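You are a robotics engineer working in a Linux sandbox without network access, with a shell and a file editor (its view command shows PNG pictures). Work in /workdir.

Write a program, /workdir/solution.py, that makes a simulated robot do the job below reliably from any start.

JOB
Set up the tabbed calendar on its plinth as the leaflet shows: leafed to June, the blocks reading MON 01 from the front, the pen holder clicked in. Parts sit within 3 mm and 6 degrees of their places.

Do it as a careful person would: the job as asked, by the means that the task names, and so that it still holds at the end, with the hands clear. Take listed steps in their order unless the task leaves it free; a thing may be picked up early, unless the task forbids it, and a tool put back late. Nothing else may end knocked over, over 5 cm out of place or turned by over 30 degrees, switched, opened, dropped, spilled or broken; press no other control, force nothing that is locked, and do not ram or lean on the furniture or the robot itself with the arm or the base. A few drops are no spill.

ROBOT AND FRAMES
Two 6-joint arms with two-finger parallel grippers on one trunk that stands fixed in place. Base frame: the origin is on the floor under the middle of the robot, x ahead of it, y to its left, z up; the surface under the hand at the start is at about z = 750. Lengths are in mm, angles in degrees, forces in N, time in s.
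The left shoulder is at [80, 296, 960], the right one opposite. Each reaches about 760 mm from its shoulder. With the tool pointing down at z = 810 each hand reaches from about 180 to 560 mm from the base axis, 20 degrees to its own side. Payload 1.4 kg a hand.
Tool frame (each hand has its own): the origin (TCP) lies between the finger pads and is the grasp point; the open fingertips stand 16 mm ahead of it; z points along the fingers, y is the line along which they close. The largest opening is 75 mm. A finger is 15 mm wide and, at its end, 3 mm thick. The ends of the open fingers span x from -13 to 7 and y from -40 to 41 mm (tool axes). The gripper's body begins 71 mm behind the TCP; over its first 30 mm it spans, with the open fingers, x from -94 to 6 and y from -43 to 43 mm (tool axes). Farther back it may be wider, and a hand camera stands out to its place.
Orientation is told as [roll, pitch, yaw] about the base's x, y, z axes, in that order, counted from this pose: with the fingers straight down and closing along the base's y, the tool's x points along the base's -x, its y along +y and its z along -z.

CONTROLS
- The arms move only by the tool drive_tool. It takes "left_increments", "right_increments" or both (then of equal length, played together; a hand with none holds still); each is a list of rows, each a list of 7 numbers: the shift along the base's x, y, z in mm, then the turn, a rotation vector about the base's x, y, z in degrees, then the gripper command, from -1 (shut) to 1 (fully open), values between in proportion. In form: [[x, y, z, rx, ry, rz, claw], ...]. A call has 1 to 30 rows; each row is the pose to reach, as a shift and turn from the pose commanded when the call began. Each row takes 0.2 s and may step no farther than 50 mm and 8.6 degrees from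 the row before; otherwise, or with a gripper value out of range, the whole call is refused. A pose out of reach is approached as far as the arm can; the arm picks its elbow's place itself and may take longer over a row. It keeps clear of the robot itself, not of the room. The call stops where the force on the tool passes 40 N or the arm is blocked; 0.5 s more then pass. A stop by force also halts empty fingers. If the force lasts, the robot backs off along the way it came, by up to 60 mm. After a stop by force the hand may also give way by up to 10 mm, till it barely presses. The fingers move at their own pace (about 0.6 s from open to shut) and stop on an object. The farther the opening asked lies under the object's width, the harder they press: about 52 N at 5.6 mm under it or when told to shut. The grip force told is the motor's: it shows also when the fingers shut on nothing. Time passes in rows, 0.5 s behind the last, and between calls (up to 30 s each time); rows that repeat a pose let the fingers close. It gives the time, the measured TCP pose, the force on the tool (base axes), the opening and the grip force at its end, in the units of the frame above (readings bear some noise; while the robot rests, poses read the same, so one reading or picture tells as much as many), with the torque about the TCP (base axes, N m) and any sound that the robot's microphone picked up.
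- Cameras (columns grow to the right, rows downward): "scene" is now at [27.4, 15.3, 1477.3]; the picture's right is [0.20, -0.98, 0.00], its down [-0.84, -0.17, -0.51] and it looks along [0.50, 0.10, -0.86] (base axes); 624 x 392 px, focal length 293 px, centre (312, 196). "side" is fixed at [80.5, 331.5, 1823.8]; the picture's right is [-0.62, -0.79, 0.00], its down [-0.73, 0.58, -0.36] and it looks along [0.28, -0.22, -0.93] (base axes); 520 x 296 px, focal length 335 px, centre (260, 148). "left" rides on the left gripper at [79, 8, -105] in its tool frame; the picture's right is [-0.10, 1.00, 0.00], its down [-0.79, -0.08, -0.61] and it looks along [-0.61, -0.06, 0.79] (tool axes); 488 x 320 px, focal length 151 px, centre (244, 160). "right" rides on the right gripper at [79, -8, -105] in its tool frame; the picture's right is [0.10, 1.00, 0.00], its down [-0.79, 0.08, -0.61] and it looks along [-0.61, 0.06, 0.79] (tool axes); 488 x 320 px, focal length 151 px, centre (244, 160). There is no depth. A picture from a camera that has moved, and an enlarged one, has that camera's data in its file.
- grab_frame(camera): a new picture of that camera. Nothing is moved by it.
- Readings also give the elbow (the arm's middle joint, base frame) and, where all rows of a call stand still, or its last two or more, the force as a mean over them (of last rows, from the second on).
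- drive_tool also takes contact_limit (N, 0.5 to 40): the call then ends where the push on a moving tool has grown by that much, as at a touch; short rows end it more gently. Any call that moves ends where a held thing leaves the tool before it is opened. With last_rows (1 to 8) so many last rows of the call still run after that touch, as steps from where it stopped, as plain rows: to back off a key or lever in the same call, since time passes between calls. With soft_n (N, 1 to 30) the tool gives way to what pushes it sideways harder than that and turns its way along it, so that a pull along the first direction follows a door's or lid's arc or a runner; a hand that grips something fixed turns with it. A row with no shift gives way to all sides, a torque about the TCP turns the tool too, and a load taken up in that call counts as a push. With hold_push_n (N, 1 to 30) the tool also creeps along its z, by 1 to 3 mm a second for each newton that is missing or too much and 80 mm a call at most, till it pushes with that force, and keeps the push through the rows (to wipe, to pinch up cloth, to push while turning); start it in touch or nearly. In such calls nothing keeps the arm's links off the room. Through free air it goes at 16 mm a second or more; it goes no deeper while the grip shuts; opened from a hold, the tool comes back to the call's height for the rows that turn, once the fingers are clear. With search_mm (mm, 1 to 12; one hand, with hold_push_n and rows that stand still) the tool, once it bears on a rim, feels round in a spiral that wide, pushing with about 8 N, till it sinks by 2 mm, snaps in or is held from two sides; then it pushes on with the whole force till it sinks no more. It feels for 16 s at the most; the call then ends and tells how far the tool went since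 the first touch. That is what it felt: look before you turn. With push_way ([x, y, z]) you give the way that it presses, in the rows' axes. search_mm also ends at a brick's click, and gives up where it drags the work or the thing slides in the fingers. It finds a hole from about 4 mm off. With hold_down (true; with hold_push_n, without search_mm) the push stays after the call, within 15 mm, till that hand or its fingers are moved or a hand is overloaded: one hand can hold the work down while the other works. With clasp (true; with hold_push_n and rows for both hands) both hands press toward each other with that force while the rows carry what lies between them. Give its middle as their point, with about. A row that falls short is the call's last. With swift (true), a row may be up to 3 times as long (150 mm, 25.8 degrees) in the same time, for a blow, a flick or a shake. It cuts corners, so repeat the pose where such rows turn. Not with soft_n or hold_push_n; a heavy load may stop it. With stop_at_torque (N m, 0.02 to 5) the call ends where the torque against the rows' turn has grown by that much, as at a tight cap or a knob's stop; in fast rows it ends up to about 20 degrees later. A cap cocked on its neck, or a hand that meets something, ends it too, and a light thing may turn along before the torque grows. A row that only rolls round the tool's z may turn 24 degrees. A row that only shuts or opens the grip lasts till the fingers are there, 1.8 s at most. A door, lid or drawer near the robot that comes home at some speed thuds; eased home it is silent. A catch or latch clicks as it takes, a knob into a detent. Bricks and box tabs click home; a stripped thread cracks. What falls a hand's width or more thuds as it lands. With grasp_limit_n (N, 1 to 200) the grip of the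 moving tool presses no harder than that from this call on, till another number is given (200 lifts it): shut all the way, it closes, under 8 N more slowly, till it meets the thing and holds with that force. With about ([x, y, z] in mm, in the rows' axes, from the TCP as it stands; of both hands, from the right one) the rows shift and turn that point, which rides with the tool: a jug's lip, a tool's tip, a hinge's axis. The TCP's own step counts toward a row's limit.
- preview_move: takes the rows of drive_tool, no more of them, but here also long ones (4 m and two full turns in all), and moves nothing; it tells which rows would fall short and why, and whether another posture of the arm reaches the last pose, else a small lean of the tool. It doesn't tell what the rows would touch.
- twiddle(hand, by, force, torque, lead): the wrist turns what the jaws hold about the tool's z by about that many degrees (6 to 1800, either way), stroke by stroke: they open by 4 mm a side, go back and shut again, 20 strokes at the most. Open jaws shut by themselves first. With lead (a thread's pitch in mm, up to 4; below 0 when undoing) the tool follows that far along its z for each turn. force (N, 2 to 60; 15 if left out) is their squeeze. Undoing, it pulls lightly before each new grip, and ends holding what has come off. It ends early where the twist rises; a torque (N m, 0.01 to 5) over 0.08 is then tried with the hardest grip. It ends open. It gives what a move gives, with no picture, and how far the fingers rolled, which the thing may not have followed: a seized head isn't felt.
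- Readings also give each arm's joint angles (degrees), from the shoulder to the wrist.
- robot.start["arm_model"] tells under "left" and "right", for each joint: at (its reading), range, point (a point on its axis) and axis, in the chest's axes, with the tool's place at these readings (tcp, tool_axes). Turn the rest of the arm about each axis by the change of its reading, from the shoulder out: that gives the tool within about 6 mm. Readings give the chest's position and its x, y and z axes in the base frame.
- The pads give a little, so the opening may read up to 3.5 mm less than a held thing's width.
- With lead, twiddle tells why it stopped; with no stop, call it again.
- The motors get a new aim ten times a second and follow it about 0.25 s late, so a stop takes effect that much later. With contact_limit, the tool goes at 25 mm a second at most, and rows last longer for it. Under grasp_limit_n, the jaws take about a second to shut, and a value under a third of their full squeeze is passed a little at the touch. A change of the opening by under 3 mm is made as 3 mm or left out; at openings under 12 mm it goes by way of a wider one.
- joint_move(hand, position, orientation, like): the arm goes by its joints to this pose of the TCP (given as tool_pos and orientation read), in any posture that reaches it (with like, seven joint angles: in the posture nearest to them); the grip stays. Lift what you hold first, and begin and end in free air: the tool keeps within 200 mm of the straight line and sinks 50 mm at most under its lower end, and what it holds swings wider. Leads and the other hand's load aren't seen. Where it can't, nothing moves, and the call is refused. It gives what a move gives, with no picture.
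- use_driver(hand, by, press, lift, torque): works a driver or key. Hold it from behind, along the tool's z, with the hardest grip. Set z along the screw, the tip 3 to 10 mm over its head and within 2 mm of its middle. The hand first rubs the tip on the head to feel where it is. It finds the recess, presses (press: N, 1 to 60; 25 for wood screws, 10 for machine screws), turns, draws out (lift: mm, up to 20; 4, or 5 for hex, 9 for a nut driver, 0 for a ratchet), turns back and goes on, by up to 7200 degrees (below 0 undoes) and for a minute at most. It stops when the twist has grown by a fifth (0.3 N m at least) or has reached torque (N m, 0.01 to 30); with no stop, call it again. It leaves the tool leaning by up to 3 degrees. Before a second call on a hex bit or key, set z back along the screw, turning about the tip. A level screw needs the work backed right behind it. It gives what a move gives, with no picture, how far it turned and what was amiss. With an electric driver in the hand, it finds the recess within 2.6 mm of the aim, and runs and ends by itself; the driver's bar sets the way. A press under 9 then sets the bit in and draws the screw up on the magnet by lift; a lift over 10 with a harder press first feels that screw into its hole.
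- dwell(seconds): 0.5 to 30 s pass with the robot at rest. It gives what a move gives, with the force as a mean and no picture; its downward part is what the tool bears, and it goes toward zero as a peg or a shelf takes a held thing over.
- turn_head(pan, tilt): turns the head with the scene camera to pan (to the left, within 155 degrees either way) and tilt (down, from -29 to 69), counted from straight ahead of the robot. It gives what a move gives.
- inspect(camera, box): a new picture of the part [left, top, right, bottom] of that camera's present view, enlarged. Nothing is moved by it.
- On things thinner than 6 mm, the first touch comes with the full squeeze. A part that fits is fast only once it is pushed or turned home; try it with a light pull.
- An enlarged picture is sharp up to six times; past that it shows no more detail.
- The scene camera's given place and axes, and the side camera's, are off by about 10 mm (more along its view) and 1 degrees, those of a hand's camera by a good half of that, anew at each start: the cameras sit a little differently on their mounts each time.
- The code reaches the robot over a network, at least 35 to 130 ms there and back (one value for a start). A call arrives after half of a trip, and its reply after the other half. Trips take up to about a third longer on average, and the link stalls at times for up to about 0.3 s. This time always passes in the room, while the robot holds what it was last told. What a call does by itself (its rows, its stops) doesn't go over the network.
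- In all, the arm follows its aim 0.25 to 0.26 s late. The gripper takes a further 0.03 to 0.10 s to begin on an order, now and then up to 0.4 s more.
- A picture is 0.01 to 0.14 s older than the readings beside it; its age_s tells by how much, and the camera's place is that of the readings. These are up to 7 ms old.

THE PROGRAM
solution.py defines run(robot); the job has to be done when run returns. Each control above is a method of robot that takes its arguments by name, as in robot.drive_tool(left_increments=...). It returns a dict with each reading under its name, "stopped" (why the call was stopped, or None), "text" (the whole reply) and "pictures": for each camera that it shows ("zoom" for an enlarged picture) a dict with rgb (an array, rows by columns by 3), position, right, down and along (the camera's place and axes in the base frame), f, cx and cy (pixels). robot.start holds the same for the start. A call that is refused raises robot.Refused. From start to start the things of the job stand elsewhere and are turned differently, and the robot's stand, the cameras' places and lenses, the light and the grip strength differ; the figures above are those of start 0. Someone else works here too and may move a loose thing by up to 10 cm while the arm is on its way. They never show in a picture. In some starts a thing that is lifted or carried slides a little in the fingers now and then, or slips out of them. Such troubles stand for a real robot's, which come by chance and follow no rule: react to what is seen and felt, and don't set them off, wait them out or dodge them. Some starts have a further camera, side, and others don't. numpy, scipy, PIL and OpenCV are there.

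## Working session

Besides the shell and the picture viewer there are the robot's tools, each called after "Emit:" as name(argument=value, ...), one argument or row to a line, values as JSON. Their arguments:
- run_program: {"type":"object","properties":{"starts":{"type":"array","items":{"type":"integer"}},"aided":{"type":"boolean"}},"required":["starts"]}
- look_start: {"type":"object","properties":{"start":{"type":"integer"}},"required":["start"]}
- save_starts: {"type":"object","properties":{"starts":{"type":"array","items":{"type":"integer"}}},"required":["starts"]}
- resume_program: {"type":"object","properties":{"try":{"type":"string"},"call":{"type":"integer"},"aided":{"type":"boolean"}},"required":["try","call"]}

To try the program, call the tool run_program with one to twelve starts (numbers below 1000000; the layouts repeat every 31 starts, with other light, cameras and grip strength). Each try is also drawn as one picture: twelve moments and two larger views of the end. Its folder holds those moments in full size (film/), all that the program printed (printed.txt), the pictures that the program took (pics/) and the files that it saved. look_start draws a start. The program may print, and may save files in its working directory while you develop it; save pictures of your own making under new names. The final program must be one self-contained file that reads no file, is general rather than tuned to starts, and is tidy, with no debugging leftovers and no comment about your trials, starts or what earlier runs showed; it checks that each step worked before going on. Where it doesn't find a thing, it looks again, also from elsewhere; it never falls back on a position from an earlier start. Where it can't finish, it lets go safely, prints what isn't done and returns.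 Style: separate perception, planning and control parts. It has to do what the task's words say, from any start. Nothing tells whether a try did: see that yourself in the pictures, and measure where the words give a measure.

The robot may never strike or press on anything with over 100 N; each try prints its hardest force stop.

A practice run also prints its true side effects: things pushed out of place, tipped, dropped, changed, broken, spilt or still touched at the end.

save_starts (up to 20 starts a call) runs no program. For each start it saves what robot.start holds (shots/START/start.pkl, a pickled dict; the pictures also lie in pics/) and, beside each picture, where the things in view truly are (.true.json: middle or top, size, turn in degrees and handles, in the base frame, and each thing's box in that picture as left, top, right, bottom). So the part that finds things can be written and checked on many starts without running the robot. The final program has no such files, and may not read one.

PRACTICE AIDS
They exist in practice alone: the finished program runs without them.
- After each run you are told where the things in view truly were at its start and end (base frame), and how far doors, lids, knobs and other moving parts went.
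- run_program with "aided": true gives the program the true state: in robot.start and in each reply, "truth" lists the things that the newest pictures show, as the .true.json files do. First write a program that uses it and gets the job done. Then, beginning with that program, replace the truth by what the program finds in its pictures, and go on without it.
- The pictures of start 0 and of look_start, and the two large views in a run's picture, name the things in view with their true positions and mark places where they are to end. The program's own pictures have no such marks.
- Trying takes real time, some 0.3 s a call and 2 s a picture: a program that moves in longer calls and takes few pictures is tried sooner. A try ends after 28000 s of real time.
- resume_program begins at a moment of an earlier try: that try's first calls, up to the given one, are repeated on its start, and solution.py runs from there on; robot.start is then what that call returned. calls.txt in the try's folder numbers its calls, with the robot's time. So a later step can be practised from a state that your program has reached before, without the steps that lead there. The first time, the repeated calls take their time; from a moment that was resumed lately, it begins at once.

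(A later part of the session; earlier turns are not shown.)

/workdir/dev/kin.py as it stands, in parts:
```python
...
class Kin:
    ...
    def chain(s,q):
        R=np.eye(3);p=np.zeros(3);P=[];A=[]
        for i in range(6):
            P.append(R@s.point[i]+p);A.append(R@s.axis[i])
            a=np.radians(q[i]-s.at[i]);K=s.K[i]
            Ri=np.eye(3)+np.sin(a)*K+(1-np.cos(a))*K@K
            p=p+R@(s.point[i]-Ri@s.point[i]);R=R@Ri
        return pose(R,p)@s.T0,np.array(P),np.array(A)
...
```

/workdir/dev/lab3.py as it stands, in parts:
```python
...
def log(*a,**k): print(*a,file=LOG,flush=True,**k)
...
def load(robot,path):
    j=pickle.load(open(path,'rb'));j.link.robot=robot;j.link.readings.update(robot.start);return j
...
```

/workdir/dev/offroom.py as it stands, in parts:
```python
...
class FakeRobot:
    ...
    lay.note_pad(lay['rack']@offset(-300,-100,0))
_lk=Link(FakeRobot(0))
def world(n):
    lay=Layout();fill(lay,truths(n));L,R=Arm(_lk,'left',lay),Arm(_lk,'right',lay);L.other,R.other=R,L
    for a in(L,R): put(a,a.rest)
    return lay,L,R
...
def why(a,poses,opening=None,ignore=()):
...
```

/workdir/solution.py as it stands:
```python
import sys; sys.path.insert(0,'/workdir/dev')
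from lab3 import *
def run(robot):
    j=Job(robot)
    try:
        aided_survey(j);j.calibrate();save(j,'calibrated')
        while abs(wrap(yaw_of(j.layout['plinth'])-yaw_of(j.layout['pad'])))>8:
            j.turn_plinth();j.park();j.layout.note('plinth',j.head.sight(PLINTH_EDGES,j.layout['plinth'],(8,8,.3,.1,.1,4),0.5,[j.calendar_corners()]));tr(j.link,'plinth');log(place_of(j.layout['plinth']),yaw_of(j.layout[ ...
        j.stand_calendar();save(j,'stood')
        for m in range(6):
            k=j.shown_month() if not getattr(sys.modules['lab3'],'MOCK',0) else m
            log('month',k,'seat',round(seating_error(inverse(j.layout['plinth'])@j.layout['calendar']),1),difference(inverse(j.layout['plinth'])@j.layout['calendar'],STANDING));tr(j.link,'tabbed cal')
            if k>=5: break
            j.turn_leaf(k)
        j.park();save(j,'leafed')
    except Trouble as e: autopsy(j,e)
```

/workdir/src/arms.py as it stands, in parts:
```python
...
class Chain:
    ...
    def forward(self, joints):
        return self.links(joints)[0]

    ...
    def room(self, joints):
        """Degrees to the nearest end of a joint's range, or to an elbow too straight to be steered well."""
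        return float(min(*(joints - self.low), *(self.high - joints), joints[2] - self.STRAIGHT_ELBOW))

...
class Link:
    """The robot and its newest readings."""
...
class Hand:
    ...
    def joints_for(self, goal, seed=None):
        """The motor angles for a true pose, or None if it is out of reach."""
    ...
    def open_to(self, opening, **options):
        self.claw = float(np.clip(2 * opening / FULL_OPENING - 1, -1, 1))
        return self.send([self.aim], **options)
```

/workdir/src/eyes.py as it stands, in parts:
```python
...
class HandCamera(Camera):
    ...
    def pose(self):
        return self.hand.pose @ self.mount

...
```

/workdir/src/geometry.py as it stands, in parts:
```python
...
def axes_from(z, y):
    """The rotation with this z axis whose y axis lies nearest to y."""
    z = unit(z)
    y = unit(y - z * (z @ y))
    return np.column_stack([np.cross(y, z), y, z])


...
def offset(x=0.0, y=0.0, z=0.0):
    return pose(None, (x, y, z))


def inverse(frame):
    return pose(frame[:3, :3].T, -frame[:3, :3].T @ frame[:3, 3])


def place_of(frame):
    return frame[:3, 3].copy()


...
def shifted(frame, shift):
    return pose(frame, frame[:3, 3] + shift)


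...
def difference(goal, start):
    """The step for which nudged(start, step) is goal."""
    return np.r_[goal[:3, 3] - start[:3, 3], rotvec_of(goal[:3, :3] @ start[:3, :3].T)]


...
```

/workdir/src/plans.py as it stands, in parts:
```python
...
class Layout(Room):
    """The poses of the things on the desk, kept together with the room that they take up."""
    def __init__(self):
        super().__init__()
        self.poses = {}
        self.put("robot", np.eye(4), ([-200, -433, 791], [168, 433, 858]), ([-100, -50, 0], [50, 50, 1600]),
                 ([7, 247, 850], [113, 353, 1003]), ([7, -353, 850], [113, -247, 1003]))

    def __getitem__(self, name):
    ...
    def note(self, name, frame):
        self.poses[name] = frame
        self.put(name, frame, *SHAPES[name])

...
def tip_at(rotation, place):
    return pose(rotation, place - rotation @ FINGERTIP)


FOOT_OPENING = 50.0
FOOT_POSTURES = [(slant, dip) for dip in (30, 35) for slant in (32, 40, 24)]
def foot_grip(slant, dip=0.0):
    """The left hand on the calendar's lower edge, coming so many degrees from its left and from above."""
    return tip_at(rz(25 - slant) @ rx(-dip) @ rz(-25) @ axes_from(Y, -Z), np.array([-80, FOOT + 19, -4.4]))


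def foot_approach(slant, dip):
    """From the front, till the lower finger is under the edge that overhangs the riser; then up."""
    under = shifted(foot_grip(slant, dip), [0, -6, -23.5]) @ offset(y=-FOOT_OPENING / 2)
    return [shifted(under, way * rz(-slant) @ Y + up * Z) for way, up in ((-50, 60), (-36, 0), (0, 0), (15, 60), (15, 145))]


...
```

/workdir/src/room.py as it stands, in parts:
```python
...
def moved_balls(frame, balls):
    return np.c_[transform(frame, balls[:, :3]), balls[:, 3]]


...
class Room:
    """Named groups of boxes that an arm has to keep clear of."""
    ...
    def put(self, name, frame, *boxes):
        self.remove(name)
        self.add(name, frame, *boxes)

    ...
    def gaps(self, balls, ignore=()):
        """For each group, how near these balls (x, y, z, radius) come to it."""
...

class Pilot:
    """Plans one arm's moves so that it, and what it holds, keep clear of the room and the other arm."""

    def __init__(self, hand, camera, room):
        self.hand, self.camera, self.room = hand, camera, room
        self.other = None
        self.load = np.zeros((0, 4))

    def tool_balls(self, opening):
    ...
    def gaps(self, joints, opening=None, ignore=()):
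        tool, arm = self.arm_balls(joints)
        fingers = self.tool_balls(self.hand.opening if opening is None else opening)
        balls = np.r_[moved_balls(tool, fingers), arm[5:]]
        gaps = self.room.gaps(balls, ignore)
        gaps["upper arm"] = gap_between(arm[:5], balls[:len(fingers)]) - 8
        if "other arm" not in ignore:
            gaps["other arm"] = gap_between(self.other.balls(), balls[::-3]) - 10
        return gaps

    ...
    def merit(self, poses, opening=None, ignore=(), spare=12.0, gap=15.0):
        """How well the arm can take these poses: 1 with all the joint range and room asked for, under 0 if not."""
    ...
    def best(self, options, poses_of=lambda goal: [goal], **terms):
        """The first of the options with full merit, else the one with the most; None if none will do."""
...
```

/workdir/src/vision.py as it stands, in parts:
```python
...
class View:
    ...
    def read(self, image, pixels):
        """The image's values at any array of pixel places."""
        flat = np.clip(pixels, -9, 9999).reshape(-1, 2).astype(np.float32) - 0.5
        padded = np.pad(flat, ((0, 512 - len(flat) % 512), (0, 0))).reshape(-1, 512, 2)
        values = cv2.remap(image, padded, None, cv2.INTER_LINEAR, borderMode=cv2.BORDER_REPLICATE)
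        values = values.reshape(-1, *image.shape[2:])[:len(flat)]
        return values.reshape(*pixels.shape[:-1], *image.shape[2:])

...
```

```bash
cd /workdir && ./py dev/mock.py 12 && cat > /tmp/t.py <<'E'
from offroom import *
from job import *
j=pickle.load(open('/tmp/runs/mock/failed.pkl','rb'));L=j.left;C=j.layout['calendar']
print(difference(j.layout['plinth'],j.layout['pad']),place_of(C),L.hand.offsets)
for p in FOOT_POSTURES: print(why(L,[C@a for a in foot_approach(*p)],FOOT_OPENING,("calendar","riser","desk")))
print(j.right.hand.pose)
E
./py /tmp/t.py; cat /tmp/runs/mock/log.txt | tail -22
```

```text
TROUBLE the calendar's lower edge is out of reach
mock 12 clock 102.8 calls 82 cpu 9
[ 24.4 -37.4  18.    0.    0.    0. ] [458.5 337.6 795. ] [ 0. -0.  0. -0. -0.  0. -0. -0.  0.]
robot:37/J5:29 robot:-19/J5:28 robot:-3/J5:26 robot:43/J5:25 upper arm:69/J5:25
robot:43/J4:22 robot:1/J5:31 robot:-3/J5:28 surroundings:39/J5:27 surroundings:39/J4:24
robot:36/J5:27 robot:-24/J5:26 robot:-1/J5:25 robot:44/J5:25 upper arm:72/J5:25
robot:46/J5:33 robot:-14/J5:32 robot:5/J5:30 robot:55/J5:29 surroundings:67/J5:29
robot:51/J4:25 robot:-0/J5:34 robot:5/J5:31 surroundings:40/J5:31 surroundings:40/J4:25
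robot:37/J5:31 robot:-14/J5:30 robot:7/J5:29 robot:55/J5:29 upper arm:77/J5:29
[[  -1.   -0.    0.  250.]
 [  -0.    1.    0. -490.]
 [  -0.    0.   -1. 1010.]
 [   0.    0.    0.    1.]]
 [0] calibrate 1.0 100 [0. 0. 0. 0. 0. 0.] sp [0. 0. 0.]
saved calibrated clock 45.2 call 37
 [0] turn_plinth 1.0 100 [0. 0. 0. 0. 0. 0.] sp [0. 0. 0.]
 [0] run 1.0 100 [0. 0. 0. 0. 0. 0.] sp [0. 0. 0.]
   T calendar plinth [409.0, 61.0, 764.0] 80.0 0 
[405.1   2.3 773. ] -71.00000000000001
saved turned clock 77.8 call 58
 [0] turn_plinth 1.0 100 [0. 0. 0. 0. 0. 0.] sp [0. 0. 0.]
 [0] run 1.0 100 [0. 0. 0. 0. 0. 0.] sp [0. 0. 0.]
   T calendar plinth [409.0, 61.0, 764.0] 80.0 0 
[405.1   2.3 773. ] -91.0
saved turned clock 101.0 call 77
 [0] lift_calendar 1.0 100 [0. 0. 0. 0. 0. 0.] sp [0. 0. 0.]
  File "/workdir/solution.py", line 9, in run
  File "/workdir/src/job.py", line 155, in stand_calendar
  File "/workdir/src/job.py", line 76, in lift_calendar
  File "/workdir/src/cell.py", line 13, in need
    raise Trouble(what)
cell.Trouble: the calendar's lower edge is out of reach
left 75.0
right 75.0
saved failed clock 102.8 call 81
```

```bash
cd /workdir && cat > /tmp/t.py <<'E'
from offroom import *
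from job import *
for n in (0,1,2,3,12,13,16):
    s=pickle.load(open(f'/workdir/shots/{n}/start.pkl','rb'));print(n,s['chest position'],np.array(s['arm_model']['left']['at']),np.array(s['arm_model']['left']['range']).ravel())
j=pickle.load(open('/tmp/runs/mock/failed.pkl','rb'));L=j.left;C=j.layout['calendar']
lay,L0,R0=world(12)
for a in (L,L0):
    q=None
    for T in foot_approach(*FOOT_POSTURES[0]):
        q=a.hand.joints_for(C@T,q);print(q,round(a.gaps(q,50)['robot']))
E
./py /tmp/t.py
```

```text
0 [0.1, 0.2, 959.9] [10.8  6.   0.  93.7 80.2 90.2 10.8] [-148.  173.  -88.  118.    0.    0.    2.  175.  -88.   88.    2.  178. -118.  118.]
1 [0.1, 0.0, 960.1] [30.1 13.4  0.  90.1 76.1 90.2 29.7] [-148.  173.  -88.  118.    0.    0.    2.  175.  -88.   88.    2.  178. -118.  118.]
2 [-0.0, -0.0, 960.0] [46.3 21.1  0.  79.8 78.5 90.3 46. ] [-148.  173.  -88.  118.    0.    0.    2.  175.  -88.   88.    2.  178. -118.  118.]
3 [-0.0, -0.1, 960.1] [27.4  9.5  0.  95.3 75.1 90.5 27.3] [-148.  173.  -88.  118.    0.    0.    2.  175.  -88.   88.    2.  178. -118.  118.]
12 [0.1, -0.1, 960.0] [31.6 16.2  0.  86.6 76.9 89.8 31.3] [-148.  173.  -88.  118.    0.    0.    2.  175.  -88.   88.    2.  178. -118.  118.]
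13 [0.0, -0.0, 959.8] [44.9 18.4  0.  83.9 77.3 90.4 44.7] [-148.  173.  -88.  118.    0.    0.    2.  175.  -88.   88.    2.  178. -118.  118.]
16 [0.1, -0.1, 959.9] [14.8 11.1  0.  93.1 75.5 89.6 14.7] [-148.  173.  -88.  118.    0.    0.    2.  175.  -88.   88.    2.  178. -118.  118.]
[-70.   33.8 119.5  55.6  31.2 -19.1] 37
[-67.3  43.6 121.5  39.7  30.  -14.4] -19
[-60.2  40.5 126.8  25.3  27.7  -0.5] -3
[-57.3  27.2 128.5  31.2  27.2   5.9] 43
[-57.3  13.8 122.3  50.8  27.2   5.9] 79
[-70.   33.7 119.6  55.5  31.2 -19.1] 37
[-67.3  43.5 121.6  39.7  30.  -14.4] -20
[-60.2  40.4 126.9  25.2  27.7  -0.4] -4
[-57.2  27.1 128.6  31.1  27.2   6. ] 43
[-57.2  13.8 122.4  50.7  27.2   6. ] 79
```

```bash
cd /workdir && cat > /tmp/t.py <<'E'
from offroom import *
from job import *
j=pickle.load(open('/tmp/runs/mock/failed.pkl','rb'));C=j.layout['calendar']
lay,L,R=world(12);print(C,lay['calendar'])
for K in (C,lay['calendar']):
  P=[K@a for a in foot_approach(*FOOT_POSTURES[0])]
  print(L.merit(P,FOOT_OPENING,("calendar","riser","desk"),spare=8,gap=14),why(L,P,50,("calendar","riser","desk")))
E
./py /tmp/t.py
```

```text
[[ -0.    1.    0.  458.5]
 [ -1.   -0.    0.  337.6]
 [  0.    0.    1.  795. ]
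 [  0.    0.    0.    1. ]] [[ -0.    1.    0.  458.5]
 [ -1.   -0.    0.  337.6]
 [  0.    0.    1.  795. ]
 [  0.    0.    0.    1. ]]
-1.548575995638771 robot:37/J5:29 robot:-20/J5:28 robot:-4/J5:26 robot:43/J5:25 upper arm:69/J5:25
-1.548575995638771 robot:37/J5:29 robot:-20/J5:28 robot:-4/J5:26 robot:43/J5:25 upper arm:69/J5:25
```

```bash
cd /workdir && cat > /tmp/t.py <<'E'
from offroom import *
for n in (12,13,16,12):
    lay,L,R=world(n)
    C=lay['calendar']
    for p in FOOT_POSTURES:
        P=[C@a for a in foot_approach(*p)]
        print(n,p,round(L.merit(P,FOOT_OPENING,("calendar","riser","desk"),spare=8,gap=14),2),why(L,P,50,("calendar","riser","desk")))
E
./py /tmp/t.py; grep -n "FOOT_POSTURES\|FOOT_OPENING" src/*.py; ls src/__pycache__ 2>/dev/null
```

```text
12 (32, 30) -1.55 robot:37/J5:29 robot:-20/J5:28 robot:-4/J5:26 robot:43/J5:25 upper arm:69/J5:25
12 (40, 30) -0.08 robot:43/J4:22 robot:1/J5:31 robot:-3/J5:28 surroundings:39/J5:27 surroundings:39/J4:24
12 (24, 30) -1.84 robot:36/J5:27 robot:-24/J5:26 robot:-1/J5:25 robot:44/J5:25 upper arm:72/J5:25
12 (32, 35) -1.15 robot:46/J5:33 robot:-14/J5:32 robot:5/J5:30 robot:55/J5:29 surroundings:67/J5:29
12 (40, 35) -0.19 robot:51/J4:25 robot:-1/J5:34 robot:5/J5:31 surroundings:40/J5:31 surroundings:40/J4:25
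12 (24, 35) -1.15 robot:37/J5:31 robot:-14/J5:30 robot:7/J5:29 robot:55/J5:29 upper arm:77/J5:29
13 (32, 30) 0.34 robot:7/J5:26 robot:9/J5:25 robot:11/J3:21 robot:49/J3:20 surroundings:82/J5:27
13 (40, 30) 0.79 robot:13/J5:27 robot:21/J5:26 robot:33/J5:25 robot:60/J5:25 surroundings:62/J5:25
13 (24, 30) -1.13 robot:2/J3:19 robot:-14/J3:16 robot:-11/J3:13 robot:26/J3:12 robot:59/J3:21
13 (32, 35) 0.76 robot:15/J3:29 robot:13/J3:26 robot:20/J3:23 robot:59/J3:23 surroundings:79/J5:31
13 (40, 35) 1.0 robot:22/J5:31 robot:24/J5:30 robot:41/J5:29 surroundings:63/J5:30 surroundings:63/J5:30
13 (24, 35) -0.91 robot:9/J3:20 robot:-11/J3:17 robot:0/J3:15 robot:37/J3:16 robot:73/J3:25
16 (32, 30) 1.0 surroundings:92/J4:22 surroundings:80/J5:29 surroundings:60/J5:27 surroundings:59/J5:26 surroundings:59/J4:25
16 (40, 30) 0.96 surroundings:63/J4:11 surroundings:50/J4:23 surroundings:30/J5:29 surroundings:31/J4:28 surroundings:31/J4:12
16 (24, 30) 1.0 robot:90/J5:27 robot:91/J5:27 robot:92/J5:25 robot:93/J5:25 surroundings:94/J5:25
16 (32, 35) 1.0 surroundings:83/J4:25 surroundings:72/J5:33 surroundings:56/J5:31 surroundings:57/J5:30 surroundings:57/J4:26
16 (40, 35) 1.0 surroundings:53/J4:14 surroundings:41/J4:26 surroundings:28/J5:33 surroundings:32/J4:30 surroundings:32/J4:14
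16 (24, 35) 1.0 robot:91/J5:31 robot:91/J5:31 surroundings:88/J5:29 surroundings:88/J5:29 surroundings:89/J5:29
12 (32, 30) 1.0 robot:53/J5:29 robot:54/J5:28 robot:56/J5:26 robot:60/J5:25 surroundings:69/J5:25
12 (40, 30) 1.0 surroundings:64/J4:22 surroundings:51/J5:31 surroundings:35/J5:28 surroundings:39/J5:27 surroundings:39/J4:24
12 (24, 30) 1.0 robot:36/J5:27 robot:37/J5:26 robot:41/J5:25 robot:49/J5:25 surroundings:99/J5:25
12 (32, 35) 1.0 robot:54/J5:33 robot:55/J5:32 robot:58/J5:30 robot:65/J5:29 surroundings:67/J5:29
12 (40, 35) 1.0 surroundings:54/J4:25 surroundings:43/J5:34 surroundings:34/J5:31 surroundings:40/J5:31 surroundings:40/J4:25
12 (24, 35) 1.0 robot:37/J5:31 robot:38/J5:30 robot:44/J5:29 robot:55/J5:29 surroundings:93/J5:29
src/job.py:74:        posture = arm.best(FOOT_POSTURES, lambda each: [lying @ at for at in foot_approach(*each)],
src/job.py:75:                           opening=FOOT_OPENING, ignore=("calendar", "riser", "desk"), spare=8, gap=14)
src/job.py:78:        hand.open_to(FOOT_OPENING)
src/plans.py:45:FOOT_OPENING = 50.0
src/plans.py:46:FOOT_POSTURES = [(slant, dip) for dip in (30, 35) for slant in (32, 40, 24)]
src/plans.py:56:    under = shifted(foot_grip(slant, dip), [0, -6, -23.5]) @ offset(y=-FOOT_OPENING / 2)
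arms.cpython-313.pyc
cell.cpython-313.pyc
eyes.cpython-313.pyc
geometry.cpython-313.pyc
job.cpython-313.pyc
parts.cpython-313.pyc
plans.cpython-313.pyc
room.cpython-313.pyc
vision.cpython-313.pyc
```

```bash
cd /workdir && python3 - <<'E'
s=open('dev/offroom.py').read()
s=s.replace("_lk=Link(FakeRobot(0))\ndef world(n):\n    lay=Layout();","_r0=FakeRobot(0)\ndef world(n):\n    _lk=Link(_r0);lay=Layout();")
open('dev/offroom.py','w').write(s)
E
cat > /tmp/t.py <<'E'
from offroom import *
for n in (12,13,2,0):
    lay,L,R=world(n)
    C=lay['calendar']
    for p in [(s,d) for d in (30,35,40) for s in (32,40,48,56)]:
        P=[C@a for a in foot_approach(*p)]
        g=[L.gaps(L.hand.joints_for(T),50) for T in P[1:3]]
        print(n,p,round(L.merit(P,FOOT_OPENING,("calendar","riser","desk"),spare=8,gap=14),2),why(L,P,50,("calendar","riser","desk")),*([[round(min(x[k] for x in g)) for k in("calendar","riser","desk")]] if n==12 else []))
E
./py /tmp/t.py
```

```text
12 (32, 30) -1.55 robot:37/J5:29 robot:-20/J5:28 robot:-4/J5:26 robot:43/J5:25 upper arm:69/J5:25 [9, 17, 8]
12 (40, 30) -0.08 robot:43/J4:22 robot:1/J5:31 robot:-3/J5:28 surroundings:39/J5:27 surroundings:39/J4:24 [6, 16, 8]
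12 (48, 30) 0.06 surroundings:33/J4:13 surroundings:20/J4:25 robot:3/J5:30 surroundings:18/J5:29 surroundings:18/J4:13 [4, 15, 8]
12 (56, 30) -0.09 surroundings:1/J4:4 surroundings:-10/J4:16 surroundings:-5/J4:24 surroundings:10/J4:19 surroundings:10/J4:3 [1, 14, 8]
12 (32, 35) -1.15 robot:46/J5:33 robot:-14/J5:32 robot:5/J5:30 robot:55/J5:29 surroundings:67/J5:29 [7, 17, 8]
12 (40, 35) -0.19 robot:51/J4:25 robot:-1/J5:34 robot:5/J5:31 surroundings:40/J5:31 surroundings:40/J4:25 [3, 16, 8]
12 (48, 35) 0.45 surroundings:23/J4:16 surroundings:12/J4:29 robot:8/J5:34 surroundings:24/J4:32 surroundings:24/J4:15 [2, 15, 8]
12 (56, 35) -0.76 surroundings:-9/J4:8 surroundings:-19/J4:20 surroundings:2/J4:28 surroundings:18/J4:22 surroundings:18/J4:6 [-2, 14, 8]
12 (32, 40) -0.49 robot:54/J4:36 robot:-5/J5:36 robot:16/J5:34 surroundings:65/J5:34 surroundings:66/J5:34 [4, 17, 8]
12 (40, 40) 0.01 surroundings:44/J4:27 robot:2/J5:38 robot:16/J5:35 surroundings:43/J5:35 surroundings:43/J4:25 [2, 16, 8]
12 (48, 40) 0.12 surroundings:13/J4:19 surroundings:4/J4:32 surroundings:16/J5:38 surroundings:31/J4:33 surroundings:31/J4:16 [0, 15, 8]
12 (56, 40) -1.47 surroundings:-19/J4:11 surroundings:-25/J4:23 surroundings:10/J4:31 surroundings:26/J4:24 surroundings:26/J4:8 [-5, 14, 8]
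13 (32, 30) -1.84 robot:7/J5:26 robot:-24/J5:25 robot:1/J3:21 robot:45/J3:20 upper arm:60/J5:27
13 (40, 30) -1.84 robot:13/J5:27 robot:-24/J5:26 robot:1/J5:25 robot:45/J5:25 upper arm:56/J5:25
13 (48, 30) -1.64 surroundings:16/J5:29 robot:-21/J5:28 robot:3/J5:25 robot:45/J5:25 surroundings:45/J5:25
13 (56, 30) -1.36 surroundings:-17/J4:26 surroundings:-25/J5:30 robot:7/J5:27 surroundings:33/J5:26 surroundings:33/J5:26
13 (32, 35) -1.15 robot:15/J3:29 robot:-14/J3:26 robot:10/J3:23 robot:58/J3:23 upper arm:69/J5:31
13 (40, 35) -1.15 robot:22/J5:31 robot:-14/J5:30 robot:9/J5:29 robot:57/J5:30 upper arm:62/J5:30
13 (48, 35) -0.98 surroundings:8/J5:33 robot:-12/J5:32 robot:11/J5:30 surroundings:51/J5:29 surroundings:51/J5:29
13 (56, 35) -1.97 surroundings:-26/J4:29 surroundings:-20/J5:34 robot:15/J5:31 surroundings:41/J5:30 surroundings:41/J4:29
13 (32, 40) -0.4 robot:23/J3:30 robot:-4/J3:27 robot:20/J3:25 robot:66/J3:26 upper arm:76/J3:35
13 (40, 40) -0.33 robot:31/J5:35 robot:-3/J5:34 robot:20/J3:32 surroundings:66/J3:33 surroundings:66/J5:34
13 (48, 40) -0.02 surroundings:2/J5:37 robot:0/J5:36 robot:21/J5:34 surroundings:57/J5:34 surroundings:59/J5:34
13 (56, 40) -2.11 surroundings:-27/J4:31 surroundings:-12/J5:37 robot:24/J5:35 surroundings:50/J5:34 surroundings:50/J4:29
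2 (32, 30) 0.83 robot:40/J5:25 robot:14/J5:26 robot:42/J3:25 robot:71/J3:25 surroundings:93/J5:30
2 (40, 30) 1.0 robot:41/J5:25 robot:16/J5:25 robot:44/J5:26 surroundings:71/J5:27 surroundings:71/J5:27
2 (48, 30) 1.0 surroundings:18/J5:26 surroundings:18/J5:26 surroundings:44/J5:25 surroundings:56/J5:25 surroundings:56/J5:25
2 (56, 30) -1.47 surroundings:-19/J5:29 surroundings:-16/J5:27 surroundings:27/J5:26 surroundings:46/J5:25 surroundings:46/J5:25
2 (32, 35) 1.0 robot:47/J5:30 robot:22/J3:28 robot:52/J3:27 robot:80/J3:28 surroundings:89/J5:34
2 (40, 35) 1.0 surroundings:53/J5:29 robot:24/J5:29 robot:52/J5:30 surroundings:71/J5:31 surroundings:71/J5:31
2 (48, 35) 0.83 surroundings:14/J5:30 surroundings:17/J5:30 surroundings:47/J5:29 surroundings:61/J5:30 surroundings:61/J5:30
2 (56, 35) -1.69 surroundings:-22/J5:32 surroundings:-9/J5:31 surroundings:34/J5:30 surroundings:52/J5:29 surroundings:53/J5:29
2 (32, 40) 1.0 robot:55/J3:32 robot:32/J3:30 robot:62/J3:29 surroundings:86/J3:31 surroundings:86/J5:38
2 (40, 40) 1.0 surroundings:47/J5:34 robot:34/J5:34 robot:61/J5:34 surroundings:73/J5:35 surroundings:73/J5:35
2 (48, 40) 0.58 surroundings:10/J5:35 surroundings:17/J5:34 surroundings:51/J5:34 surroundings:66/J5:34 surroundings:66/J5:34
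2 (56, 40) -1.36 surroundings:-17/J4:35 surroundings:-1/J5:35 surroundings:42/J5:34 surroundings:59/J5:34 surroundings:61/J5:34
0 (32, 30) 1.0 surroundings:85/J4:18 surroundings:75/J5:27 surroundings:62/J5:26 surroundings:64/J5:25 surroundings:64/J4:23
0 (40, 30) -0.1 surroundings:55/J4:2 surroundings:43/J4:13 surroundings:30/J4:23 surroundings:34/J4:20 surroundings:34/J4:6Traceback (most recent call last):
  File "/tmp/t.py", line 7, in <module>
    g=[L.gaps(L.hand.joints_for(T),50) for T in P[1:3]]
       ~~~~~~^^^^^^^^^^^^^^^^^^^^^^^^^
  File "/workdir/src/room.py", line 89, in gaps
    tool, arm = self.arm_balls(joints)
                ~~~~~~~~~~~~~~^^^^^^^^
  File "/workdir/src/room.py", line 80, in arm_balls
    tool, points, axes = self.hand.chain.links(joints + self.hand.offsets[:6])
                                               ~~~~~~~^~~~~~~~~~~~~~~~~~~~~~~
TypeError: unsupported operand type(s) for +: 'NoneType' and 'float'
```

```bash
cd /workdir && cat > /tmp/t.py <<'E'
from offroom import *
def appr(slant,dip,skew,x=-80,way=27):
    g=tip_at(rz(skew-slant)@rx(-dip)@rz(-skew)@axes_from(Y,-Z),np.array([x,FOOT+19,-4.4]))
    u=shifted(g,[0,-6-0.4*(dip-30),-23.5+0.2*(dip-30)])@offset(y=-25)
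    return [shifted(u,w*rz(-slant)@Y+up*Z) for w,up in((-way,0),(0,0))]
for n in (12,13):
    lay,L,R=world(n);C=lay['calendar'];res=[]
    for p in itertools.product((16,24,32,40,48),(30,35,40,45),(5,15,25)):
        q=[L.hand.joints_for(C@T) for T in appr(*p)]
        if any(x is None for x in q): continue
        g=[L.gaps(x,50) for x in q];m={k:min(x[k] for x in g) for k in g[0]}
        res.append((round(min(m['calendar'],m['desk'],m['robot'],m['surroundings']-3),1),p,[round(m[k]) for k in('calendar','desk','robot','surroundings','riser')],round(g[0]['calendar']),round(min(L.hand.chain.room(x) for x in q))))
    for r in sorted(res)[::-1][:10]: print(n,*r)
E
./py /tmp/t.py
```

```text
12 4.9 (16, 45, 15) [5, 12, 7, 114, 19] 5 31
12 4.0 (24, 45, 25) [4, 12, 10, 86, 19] 4 38
12 4.0 (16, 45, 25) [4, 12, 11, 108, 20] 4 34
12 3.6 (24, 45, 15) [4, 12, 4, 94, 18] 5 38
12 3.3 (32, 45, 25) [3, 12, 9, 58, 17] 4 38
12 2.9 (48, 30, 25) [4, 8, 3, 9, 15] 9 27
12 2.1 (48, 35, 25) [2, 9, 7, 9, 17] 8 31
12 1.3 (48, 40, 25) [1, 10, 14, 5, 19] 6 33
12 0.9 (40, 40, 25) [2, 10, 1, 34, 19] 6 36
12 0.8 (40, 45, 25) [1, 12, 11, 30, 17] 4 40
13 4.9 (16, 45, 15) [5, 12, 9, 121, 19] 5 9
13 4.0 (24, 45, 25) [4, 12, 9, 90, 19] 4 19
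13 3.6 (24, 45, 15) [4, 12, 7, 99, 18] 5 17
13 3.3 (32, 45, 25) [3, 12, 12, 68, 17] 4 26
13 2.0 (16, 45, 5) [6, 13, 2, 135, 19] 6 7
13 1.3 (48, 40, 25) [1, 10, 3, 11, 19] 6 34
13 0.8 (40, 45, 25) [1, 12, 12, 38, 17] 4 33
13 0.7 (40, 40, 25) [2, 10, 1, 39, 19] 6 32
13 0.2 (32, 45, 15) [0, 12, 6, 76, 18] 5 23
13 -0.2 (32, 40, 25) [5, 10, 0, 73, 19] 6 24
```

```bash
cd /workdir && tail -12 runs/030_start12/log.txt; grep -n "lift_cal" runs/030_start12/trace.txt | cut -c1-200; grep -rn "preview" runs/*/solution.py | head -5; grep -rhn "itself\|own body\|robot" runs/*/printed.txt runs/*/log.txt 2>/dev/null | cut -c1-260 | sort | uniq | head -12
```

```text
 [22] calibrate 0.75 153 [1.8 2.1 1.8 0.1 0.1 0.1] sp [0.2 0.2 0.4]
saved calibrated clock 54.0 call 37
 [23] turn_plinth 0.81 129 [-0.4  1.9  0.9 -0.1  0.1  0.2] sp [0.1 0.2 0.2]
   T calendar plinth [406.0, 4.0, 764.0] -72.0 0 
[405.1   2.3 773. ] -71.00000000000001
saved turned clock 105.0 call 72
 [24] turn_plinth 0.83 131 [ 0.4 -0.9  0.9 -0.4  0.1  0.2] sp [0.1 0.2 0.2]
   T calendar plinth [406.0, 5.0, 764.0] -91.0 0 
[405.1   2.3 773. ] -91.0
saved turned clock 142.0 call 106
 [25] lift_calendar 0.9 104 [-1.6  0.9 -3.2  0.3  0.6  0.3] sp [0.2 0.1 0.2]
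 [26] lift_calendar 0.88 83 [-3.7 -1.1 -2.5 -0.3  1.2 -0. ] sp [0.6 0.5 0.4]
95:107 143.9 l 6 lift_calendar/go/send2 [315.3, 369.5, 951.6] [12.1, -16.1, -34.0] w 75.1 0.0 F [2.6, 1.4, 2.1] 
96:109 145.4 l 1 lift_calendar/open_to/send2 [314.4, 368.2, 950.5] [11.9, -16.2, -34.3] w 32.6 0.1 F [2.6, 1.0, 1.1] 
97:110 149.7 l 18 lift_calendar/go/send2 [257.8, 447.1, 864.4] [-46.0, 16.6, 45.0] w 32.6 0.0 F [-0.5, -0.4, 1.8] 
98:111 150.5 l 1 lift_calendar/go/send2 [259.5, 444.3, 851.3] [-46.5, 18.4, 46.6] w 32.6 0.1 F [0.1, -0.5, 1.7] 
104:116 155.1 l 1 lift_calendar/open_to/send2 [298.3, 396.5, 796.8] [-46.1, 19.5, 47.7] w 0.0 43.1 F [-0.1, 0.4, 1.1] 
105:117 157.5 l 9 lift_calendar/glide/send2 [312.7, 390.6, 946.6] [-45.5, 17.2, 47.2] w 0.0 43.1 F [-0.1, 0.3, -1.6] 
runs/005_start0/solution.py:5:    print(robot.preview_move(left_increments=[[0,0,0,0,0,0,1]])['text'])
runs/005_start0/solution.py:6:    print(robot.preview_move(left_increments=[[400,0,0,0,0,0,1]])['text'])
runs/026_start0/solution.py:15:            try: r=robot.preview_move(**{a.name+'_increments':rows})
18:    print(s.link.robot._n-1,int(s.name=='left'),len(aims),int(r),len(s.load),*np.r_[q0,q,a,b,s.leads.ravel()].round(3),file=JL,flush=True);return r
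19:    r=getattr(s.robot,name)(**kw);s.last.update(r);return r
19:  HALT left left hand out of reach, approached as far as the arm can row 3 (row 3: the arm would meet the robot's body; short by 19.0 mm and 0.0 degrees) [-58.7  31.6 142.1  11.4  29.1  10. ]
20:    r=getattr(s.robot,name)(**kw);s.last.update(r);return r
25:  HALT left left hand out of reach, approached as far as the arm can row 3 (row 3: the arm would meet the robot's body; short by 12.0 mm and 0.0 degrees) [-70.4  39.2 130.3  39.8  32.8 -15.4]
```

```bash
cd /workdir && cat runs/026_start0/solution.py; head -30 runs/026_start0/log.txt | cut -c1-250
```

```text
import sys; sys.path.insert(0,'/workdir/dev')
from lab3 import *
def run(robot):
    j=Job(robot)
    for a in j.arms: a.hand.swing(pose(TOOL_DOWN,[330,a.side*420,1000]))
    rng=np.random.default_rng(0);out=[];t0=time.time()
    for a in j.arms:
        h=a.hand;j0=h.joints;n=0
        while n<330:
            q=rng.uniform([-85,-25,85,-60,15,-110],[85,70,172,85,165,110])
            T=h.chain.forward(q)
            if not(60<T[0,3]<420 and 770<T[2,3]<1100) or T[2,2]>0.1: continue
            n+=1
            rows=[[*map(float,difference(h.chain.forward(j0+(q-j0)*s),h.aim)),1.0] for s in np.linspace(0,1,13)[1:]]
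            try: r=robot.preview_move(**{a.name+'_increments':rows})
            except robot.Refused as e: out.append((a.name,j0,q,'REFUSED '+str(e)));continue
            out.append((a.name,j0,q,r['text']))
    pickle.dump(out,open('probe.pkl','wb'));print(time.time()-t0)
    for o in out[:5]: print(o[2],o[3][:400])
    j.link.call('turn_head',pan=60,tilt=69);j.link.picture('scene')
    j.link.call('turn_head',pan=0,tilt=69);j.link.picture('scene')
    j.left.hand.swing(j.left.hand.chain.forward(np.array([30,30,70,80,40,60.])));j.link.picture('left');j.link.picture('right')
```

```bash
cd /workdir && cat > solution.py <<'E'
import sys; sys.path.insert(0,'/workdir/dev')
from lab3 import *
def appr(slant,dip,skew,x=-80,way=27):
    g=tip_at(rz(skew-slant)@rx(-dip)@rz(-skew)@axes_from(Y,-Z),np.array([x,FOOT+19,-4.4]))
    u=shifted(g,[0,-6-0.4*(dip-30),-23.5+0.2*(dip-30)])@offset(y=-25)
    return shifted(u,-way*rz(-slant)@Y)
def run(robot):
    j=load(robot,'/workdir/runs/030_start12/calibrated.pkl');a=j.left;h=a.hand;h.offsets[:]=0;h.open_to(50)
    for y in (337.6,250):
      C=pose(rz(-90),[460,y,795])
      a.go(shifted(C@appr(32,35,25),[40,0,130]));j0=h.joints
      for p in [(32,30,25),(40,30,25),(32,35,25),(40,35,25),(32,40,25),(24,40,25),(32,35,15),(32,40,15)]:
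        out=[]
        for dx in (40,30,20,15,10,5,0,-5,-10,-15):
            T=shifted(C@appr(*p),dx*X);q=h.joints_for(T)
            rows=[[*map(float,difference(h.chain.forward(j0+(q-j0)*s),h.aim)),h.claw] for s in np.linspace(0,1,5)[1:]]
            t=robot.preview_move(left_increments=rows)['text'];bad='body' in t or 'short' in t
            out.append(f"{dx}:{a.gaps(q,50)['robot']:.0f}{'X' if bad else ''}")
            if bad: break
        log(y,p,*out)
    log(t)
E
```

```text
(no output)
```

Emit:
resume_program(
  try="030_start12",
  call=37,
)

```text
start 12: the program ran to its end; ended at 70 s after 128 calls; force stops 0; side effects: none; picture: runs/033_start12/film.png
truly, at the start (base frame, mm): calendar plinth middle [409.0, 61.0, 764.0], turned 80.0 degrees; date cube middle [542.0, -315.0, 769.0], turned 128.0 degrees; tabbed calendar middle [377.0, 339.0, 794.0], turned -91.0 degrees; weekday block middle [306.0, -270.0, 770.0], turned -83.0 degrees; date cube middle [252.0, -299.0, 770.0], turned -155.0 degrees; desk pen middle [475.0, -292.0, 827.0], turned -90.0 degrees; pen holder middle [476.0, -234.0, 807.0], turned -91.0 degrees; desk pad middle [379.0, 39.0, 752.0], turned -91.0 degrees; tabbed january leaf middle [386.0, 337.0, 798.0], turned to -0.0 degrees (shut 0.0, open 329.0); tabbed march leaf middle [386.0, 337.0, 798.0], turned to -0.0 degrees (shut 0.0, open 329.0); tabbed may leaf middle [386.0, 337.0, 797.0], turned to -0.0 degrees (shut 0.0, open 329.0); back board middle [366.0, 339.0, 792.0], turned to -0.0 degrees (shut 0.0, open 28.0); tabbed july leaf middle [387.0, 337.0, 797.0], turned to -0.0 degrees (shut 0.0, open 329.0); tabbed september leaf middle [387.0, 337.0, 796.0], turned to -0.0 degrees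 (shut 0.0, open 329.0); tabbed november leaf middle [387.0, 337.0, 796.0], turned to -0.0 degrees (shut 0.0, open 329.0); drilled block middle [476.0, -262.0, 772.0], turned -91.0 degrees
truly, at the end (base frame, mm): calendar plinth middle [409.0, 61.0, 764.0], turned 80.0 degrees; date cube middle [542.0, -315.0, 769.0], turned 128.0 degrees; tabbed calendar middle [377.0, 339.0, 794.0], turned -91.0 degrees; weekday block middle [306.0, -270.0, 770.0], turned -83.0 degrees; date cube middle [252.0, -299.0, 770.0], turned -155.0 degrees; desk pen middle [475.0, -292.0, 827.0], turned -90.0 degrees; pen holder middle [476.0, -234.0, 807.0], turned -91.0 degrees; back board middle [366.0, 339.0, 792.0], turned to -0.0 degrees (shut 0.0, open 28.0); tabbed february leaf middle [386.0, 341.0, 798.0], turned to -0.0 degrees (shut 0.0, open 329.0); tabbed january leaf middle [386.0, 337.0, 798.0], turned to -0.0 degrees (shut 0.0, open 329.0); tabbed april leaf middle [386.0, 341.0, 798.0], turned to -0.0 degrees (shut 0.0, open 329.0); tabbed march leaf middle [386.0, 337.0, 798.0], turned to -0.0 degrees (shut 0.0, open 329.0); tabbed june leaf middle [386.0, 341.0, 797.0], turned to -0.0 degrees (shut 0.0, open 329.0); tabbed may leaf middle [386.0, 337.0, 797.0], turned to -0.0 degrees (shut 0.0, open 329.0); tabbed august leaf middle [387.0, 341.0, 797.0], turned to -0.0 degrees (shut 0.0, open 329.0); tabbed july leaf middle [387.0, 337.0, 797.0], turned to -0.0 degrees (shut 0.0, open 329.0)
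truly, parts that move: tabbed january leaf turns from 0 (shut) to 329 (open) degrees: -0 at the start, -0 to -0 on the way, -0 at the end; tabbed march leaf turns from 0 (shut) to 329 (open) degrees: -0 at the start, -0 to -0 on the way, -0 at the end; tabbed may leaf turns from 0 (shut) to 329 (open) degrees: -0 at the start, -0 to -0 on the way, -0 at the end; back board turns from 0 (shut) to 28 (open) degrees: -0 at the start, -0 to -0 on the way, -0 at the end; tabbed july leaf turns from 0 (shut) to 329 (open) degrees: -0 at the start, -0 to -0 on the way, -0 at the end; tabbed september leaf turns from 0 (shut) to 329 (open) degrees: -0 at the start, -0 to -0 on the way, -0 at the end; tabbed november leaf turns from 0 (shut) to 329 (open) degrees: -0 at the start, -0 to -0 on the way, -0 at the end; tabbed february leaf turns from 0 (shut) to 329 (open) degrees: -0 at the start, -0 to -0 on the way, -0 at the end
```

```bash
cd /workdir && cat runs/033_start12/log.txt | cut -c1-400
```

```text
337.6 (32, 30, 25) 40:14 30:4X
337.6 (40, 30, 25) 40:18 30:8 20:-0 15:-4 10:-7 5:-8 0:-8 -5:-8 -10:-8 -15:-8
337.6 (32, 35, 25) 40:21 30:11 20:2 15:-2 10:-6 5:-8 0:-9 -5:-9 -10:-9 -15:-9
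337.6 (40, 35, 25) 40:24 30:15 20:6 15:2 10:-2 5:-4 0:-5 -5:-5 -10:-5 -15:-5
337.6 (32, 40, 25) 40:31 30:22 20:14 15:10 10:7 5:4 0:2 -5:1 -10:1 -15:1
337.6 (24, 40, 25) 40:31 30:22 20:14 15:10 10:7 5:4 0:2 -5:1 -10:1 -15:1
337.6 (32, 35, 15) 40:18 30:8 20:-1 15:-6 10:-10X
337.6 (32, 40, 15) 40:27 30:18 20:9 15:5 10:2 5:-1 0:-3 -5:-3 -10:-3 -15:-3
250 (32, 30, 25) 40:14 30:4X
250 (40, 30, 25) 40:16 30:6X
250 (32, 35, 25) 40:21 30:11 20:2 15:-2 10:-6 5:-8 0:-9 -5:-9 -10:-9 -15:-9
250 (40, 35, 25) 40:23 30:14 20:4 15:-0 10:-4 5:-7 0:-9 -5:-9 -10:-9 -15:-9
250 (32, 40, 25) 40:31 30:22 20:14 15:10 10:7 5:4 0:2 -5:1 -10:1 -15:1
250 (24, 40, 25) 40:22 30:14 20:7 15:5 10:2 5:-0 0:-4 -5:-7 -10:-9X
250 (32, 35, 15) 40:18 30:8 20:-1 15:-6 10:-10X
250 (32, 40, 15) 40:27 30:18 20:9 15:5 10:2 5:-1 0:-3 -5:-3 -10:-3 -15:-3
every row is in reach
```

```bash
cd /workdir && python3 - <<'E'
s=open('src/plans.py').read()
s=s.replace("FOOT_POSTURES = [(slant, dip) for dip in (30, 35) for slant in (32, 40, 24)]","FOOT_POSTURES = [(slant, dip) for dip in (30, 35, 39, 43) for slant in (32, 24)]")
s=s.replace('''    under = shifted(foot_grip(slant, dip), [0, -6, -23.5]) @ offset(y=-FOOT_OPENING / 2)
    return [shifted(under, way * rz(-slant) @ Y + up * Z) for way, up in ((-50, 60), (-36, 0), (0, 0), (15, 60), (15, 145))]''','''    under = shifted(foot_grip(slant, dip), [0, 6 - 0.4 * dip, -23.5]) @ offset(y=-FOOT_OPENING / 2)
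    return [shifted(under, way * rz(-slant) @ Y + up * Z) for way, up in ((-45, 60), (-28, 0), (0, 0), (15, 60), (15, 145))]''')
s=s.replace('''        self.poses = {}
        self.put("robot", np.eye(4), ([-200, -433, 791], [168, 433, 858]), ([-100, -50, 0], [50, 50, 1600]),
                 ([7, 247, 850], [113, 353, 1003]), ([7, -353, 850], [113, -247, 1003]))
''','''        self.poses = {}
''')
open('src/plans.py','w').write(s)
s=open('src/room.py').read()
s=s.replace('''class Pilot:''','''TRUNK = Room()
TRUNK.put("robot", np.eye(4), ([-200, -433, 791], [170, 433, 855]), ([-100, -50, 0], [50, 50, 1600]),
          ([7, 247, 850], [113, 353, 1003]), ([7, -353, 850], [113, -247, 1003]))


class Pilot:''')
s=s.replace('''        gaps = self.room.gaps(balls, ignore)
''','''        gaps = self.room.gaps(balls, ignore)
        gaps.update(TRUNK.gaps(moved_balls(self.hand.chain.forward(joints) @ inverse(tool), balls)))
''')
open('src/room.py','w').write(s)
E
cat > /tmp/t.py <<'E'
from offroom import *
for n in range(20):
    lay,L,R=world(n)
    if n in(2,12,15): lay.note('plinth',lay['pad']@pose(None,[37,25,18]))
    C=lay['calendar']
    p=L.best(FOOT_POSTURES,lambda e:[C@a for a in foot_approach(*e)],opening=FOOT_OPENING,ignore=("calendar","riser","desk"),spare=8,gap=9)
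    P=[C@a for a in foot_approach(*p)];g=[L.gaps(L.hand.joints_for(T),50) for T in P[1:3]]
    print(n,p,why(L,P,FOOT_OPENING,("calendar","riser","desk")),[round(min(x[k] for x in g)) for k in("calendar","riser","desk")])
E
./py /tmp/t.py
```

```text
0 (32, 30) surroundings:82/J4:20 surroundings:71/J5:27 surroundings:62/J5:26 surroundings:64/J5:25 surroundings:64/J4:23 [9, 17, 8]
1 (32, 30) robot:59/J5:27 robot:34/J5:26 robot:46/J5:25 surroundings:72/J5:25 surroundings:72/J5:25 [9, 17, 8]
2 (32, 30) robot:44/J5:25 robot:18/J3:26 robot:41/J3:25 robot:71/J3:25 surroundings:93/J5:30 [9, 17, 8]
3 (32, 30) surroundings:83/J5:25 robot:78/J5:25 surroundings:74/J5:25 surroundings:76/J5:26 surroundings:76/J5:26 [9, 17, 8]
4 (32, 30) robot:42/J5:25 robot:18/J5:25 robot:42/J5:27 robot:75/J5:28 surroundings:84/J5:28 [9, 17, 8]
5 (32, 30) surroundings:80/J4:24 surroundings:69/J5:27 surroundings:62/J5:25 surroundings:64/J5:25 surroundings:64/J5:25 [9, 17, 8]
6 (32, 30) robot:80/J5:25 robot:70/J5:25 surroundings:76/J5:25 surroundings:77/J5:26 surroundings:77/J5:26 [9, 17, 8]
7 (32, 30) robot:58/J5:26 robot:33/J5:26 robot:47/J5:25 surroundings:73/J5:25 surroundings:73/J5:25 [9, 17, 8]
8 (32, 30) robot:41/J5:25 robot:15/J5:26 robot:39/J3:26 robot:73/J3:26 surroundings:87/J5:29 [9, 17, 8]
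9 (32, 30) robot:50/J5:26 robot:23/J5:26 robot:42/J5:25 robot:74/J5:25 surroundings:77/J5:25 [9, 17, 8]
10 (32, 30) robot:71/J5:27 robot:50/J5:26 robot:59/J5:25 surroundings:73/J5:25 surroundings:73/J5:25 [9, 17, 8]
11 (32, 30) robot:71/J5:27 robot:50/J5:26 robot:59/J5:25 surroundings:73/J5:25 surroundings:73/J5:25 [9, 17, 8]
12 (24, 43) robot:37/J5:37 robot:4/J5:37 robot:21/J5:36 robot:62/J5:36 upper arm:84/J5:36 [2, 17, 9]
13 (32, 43) robot:28/J3:30 robot:6/J3:27 robot:22/J3:25 robot:66/J3:27 upper arm:76/J3:37 [2, 15, 9]
14 (32, 30) surroundings:78/J5:26 surroundings:71/J5:25 surroundings:69/J5:25 surroundings:71/J5:25 surroundings:71/J5:25 [9, 17, 8]
15 (32, 30) robot:44/J5:25 robot:18/J5:25 robot:42/J5:26 robot:75/J5:27 surroundings:82/J5:27 [9, 17, 8]
16 (32, 30) robot:65/J4:23 robot:33/J5:28 robot:23/J5:27 robot:53/J5:26 surroundings:59/J4:25 [9, 17, 8]
17 (32, 30) robot:46/J5:25 robot:24/J5:25 robot:47/J5:26 robot:79/J5:27 surroundings:84/J5:27 [9, 17, 8]
18 (32, 30) robot:46/J5:25 robot:25/J5:25 robot:49/J5:26 robot:81/J5:27 surroundings:82/J5:27 [9, 17, 8]
19 (32, 30) robot:80/J5:28 robot:67/J5:29 robot:75/J5:32 surroundings:99/J5:34 surroundings:99/J5:34 [9, 17, 8]
```

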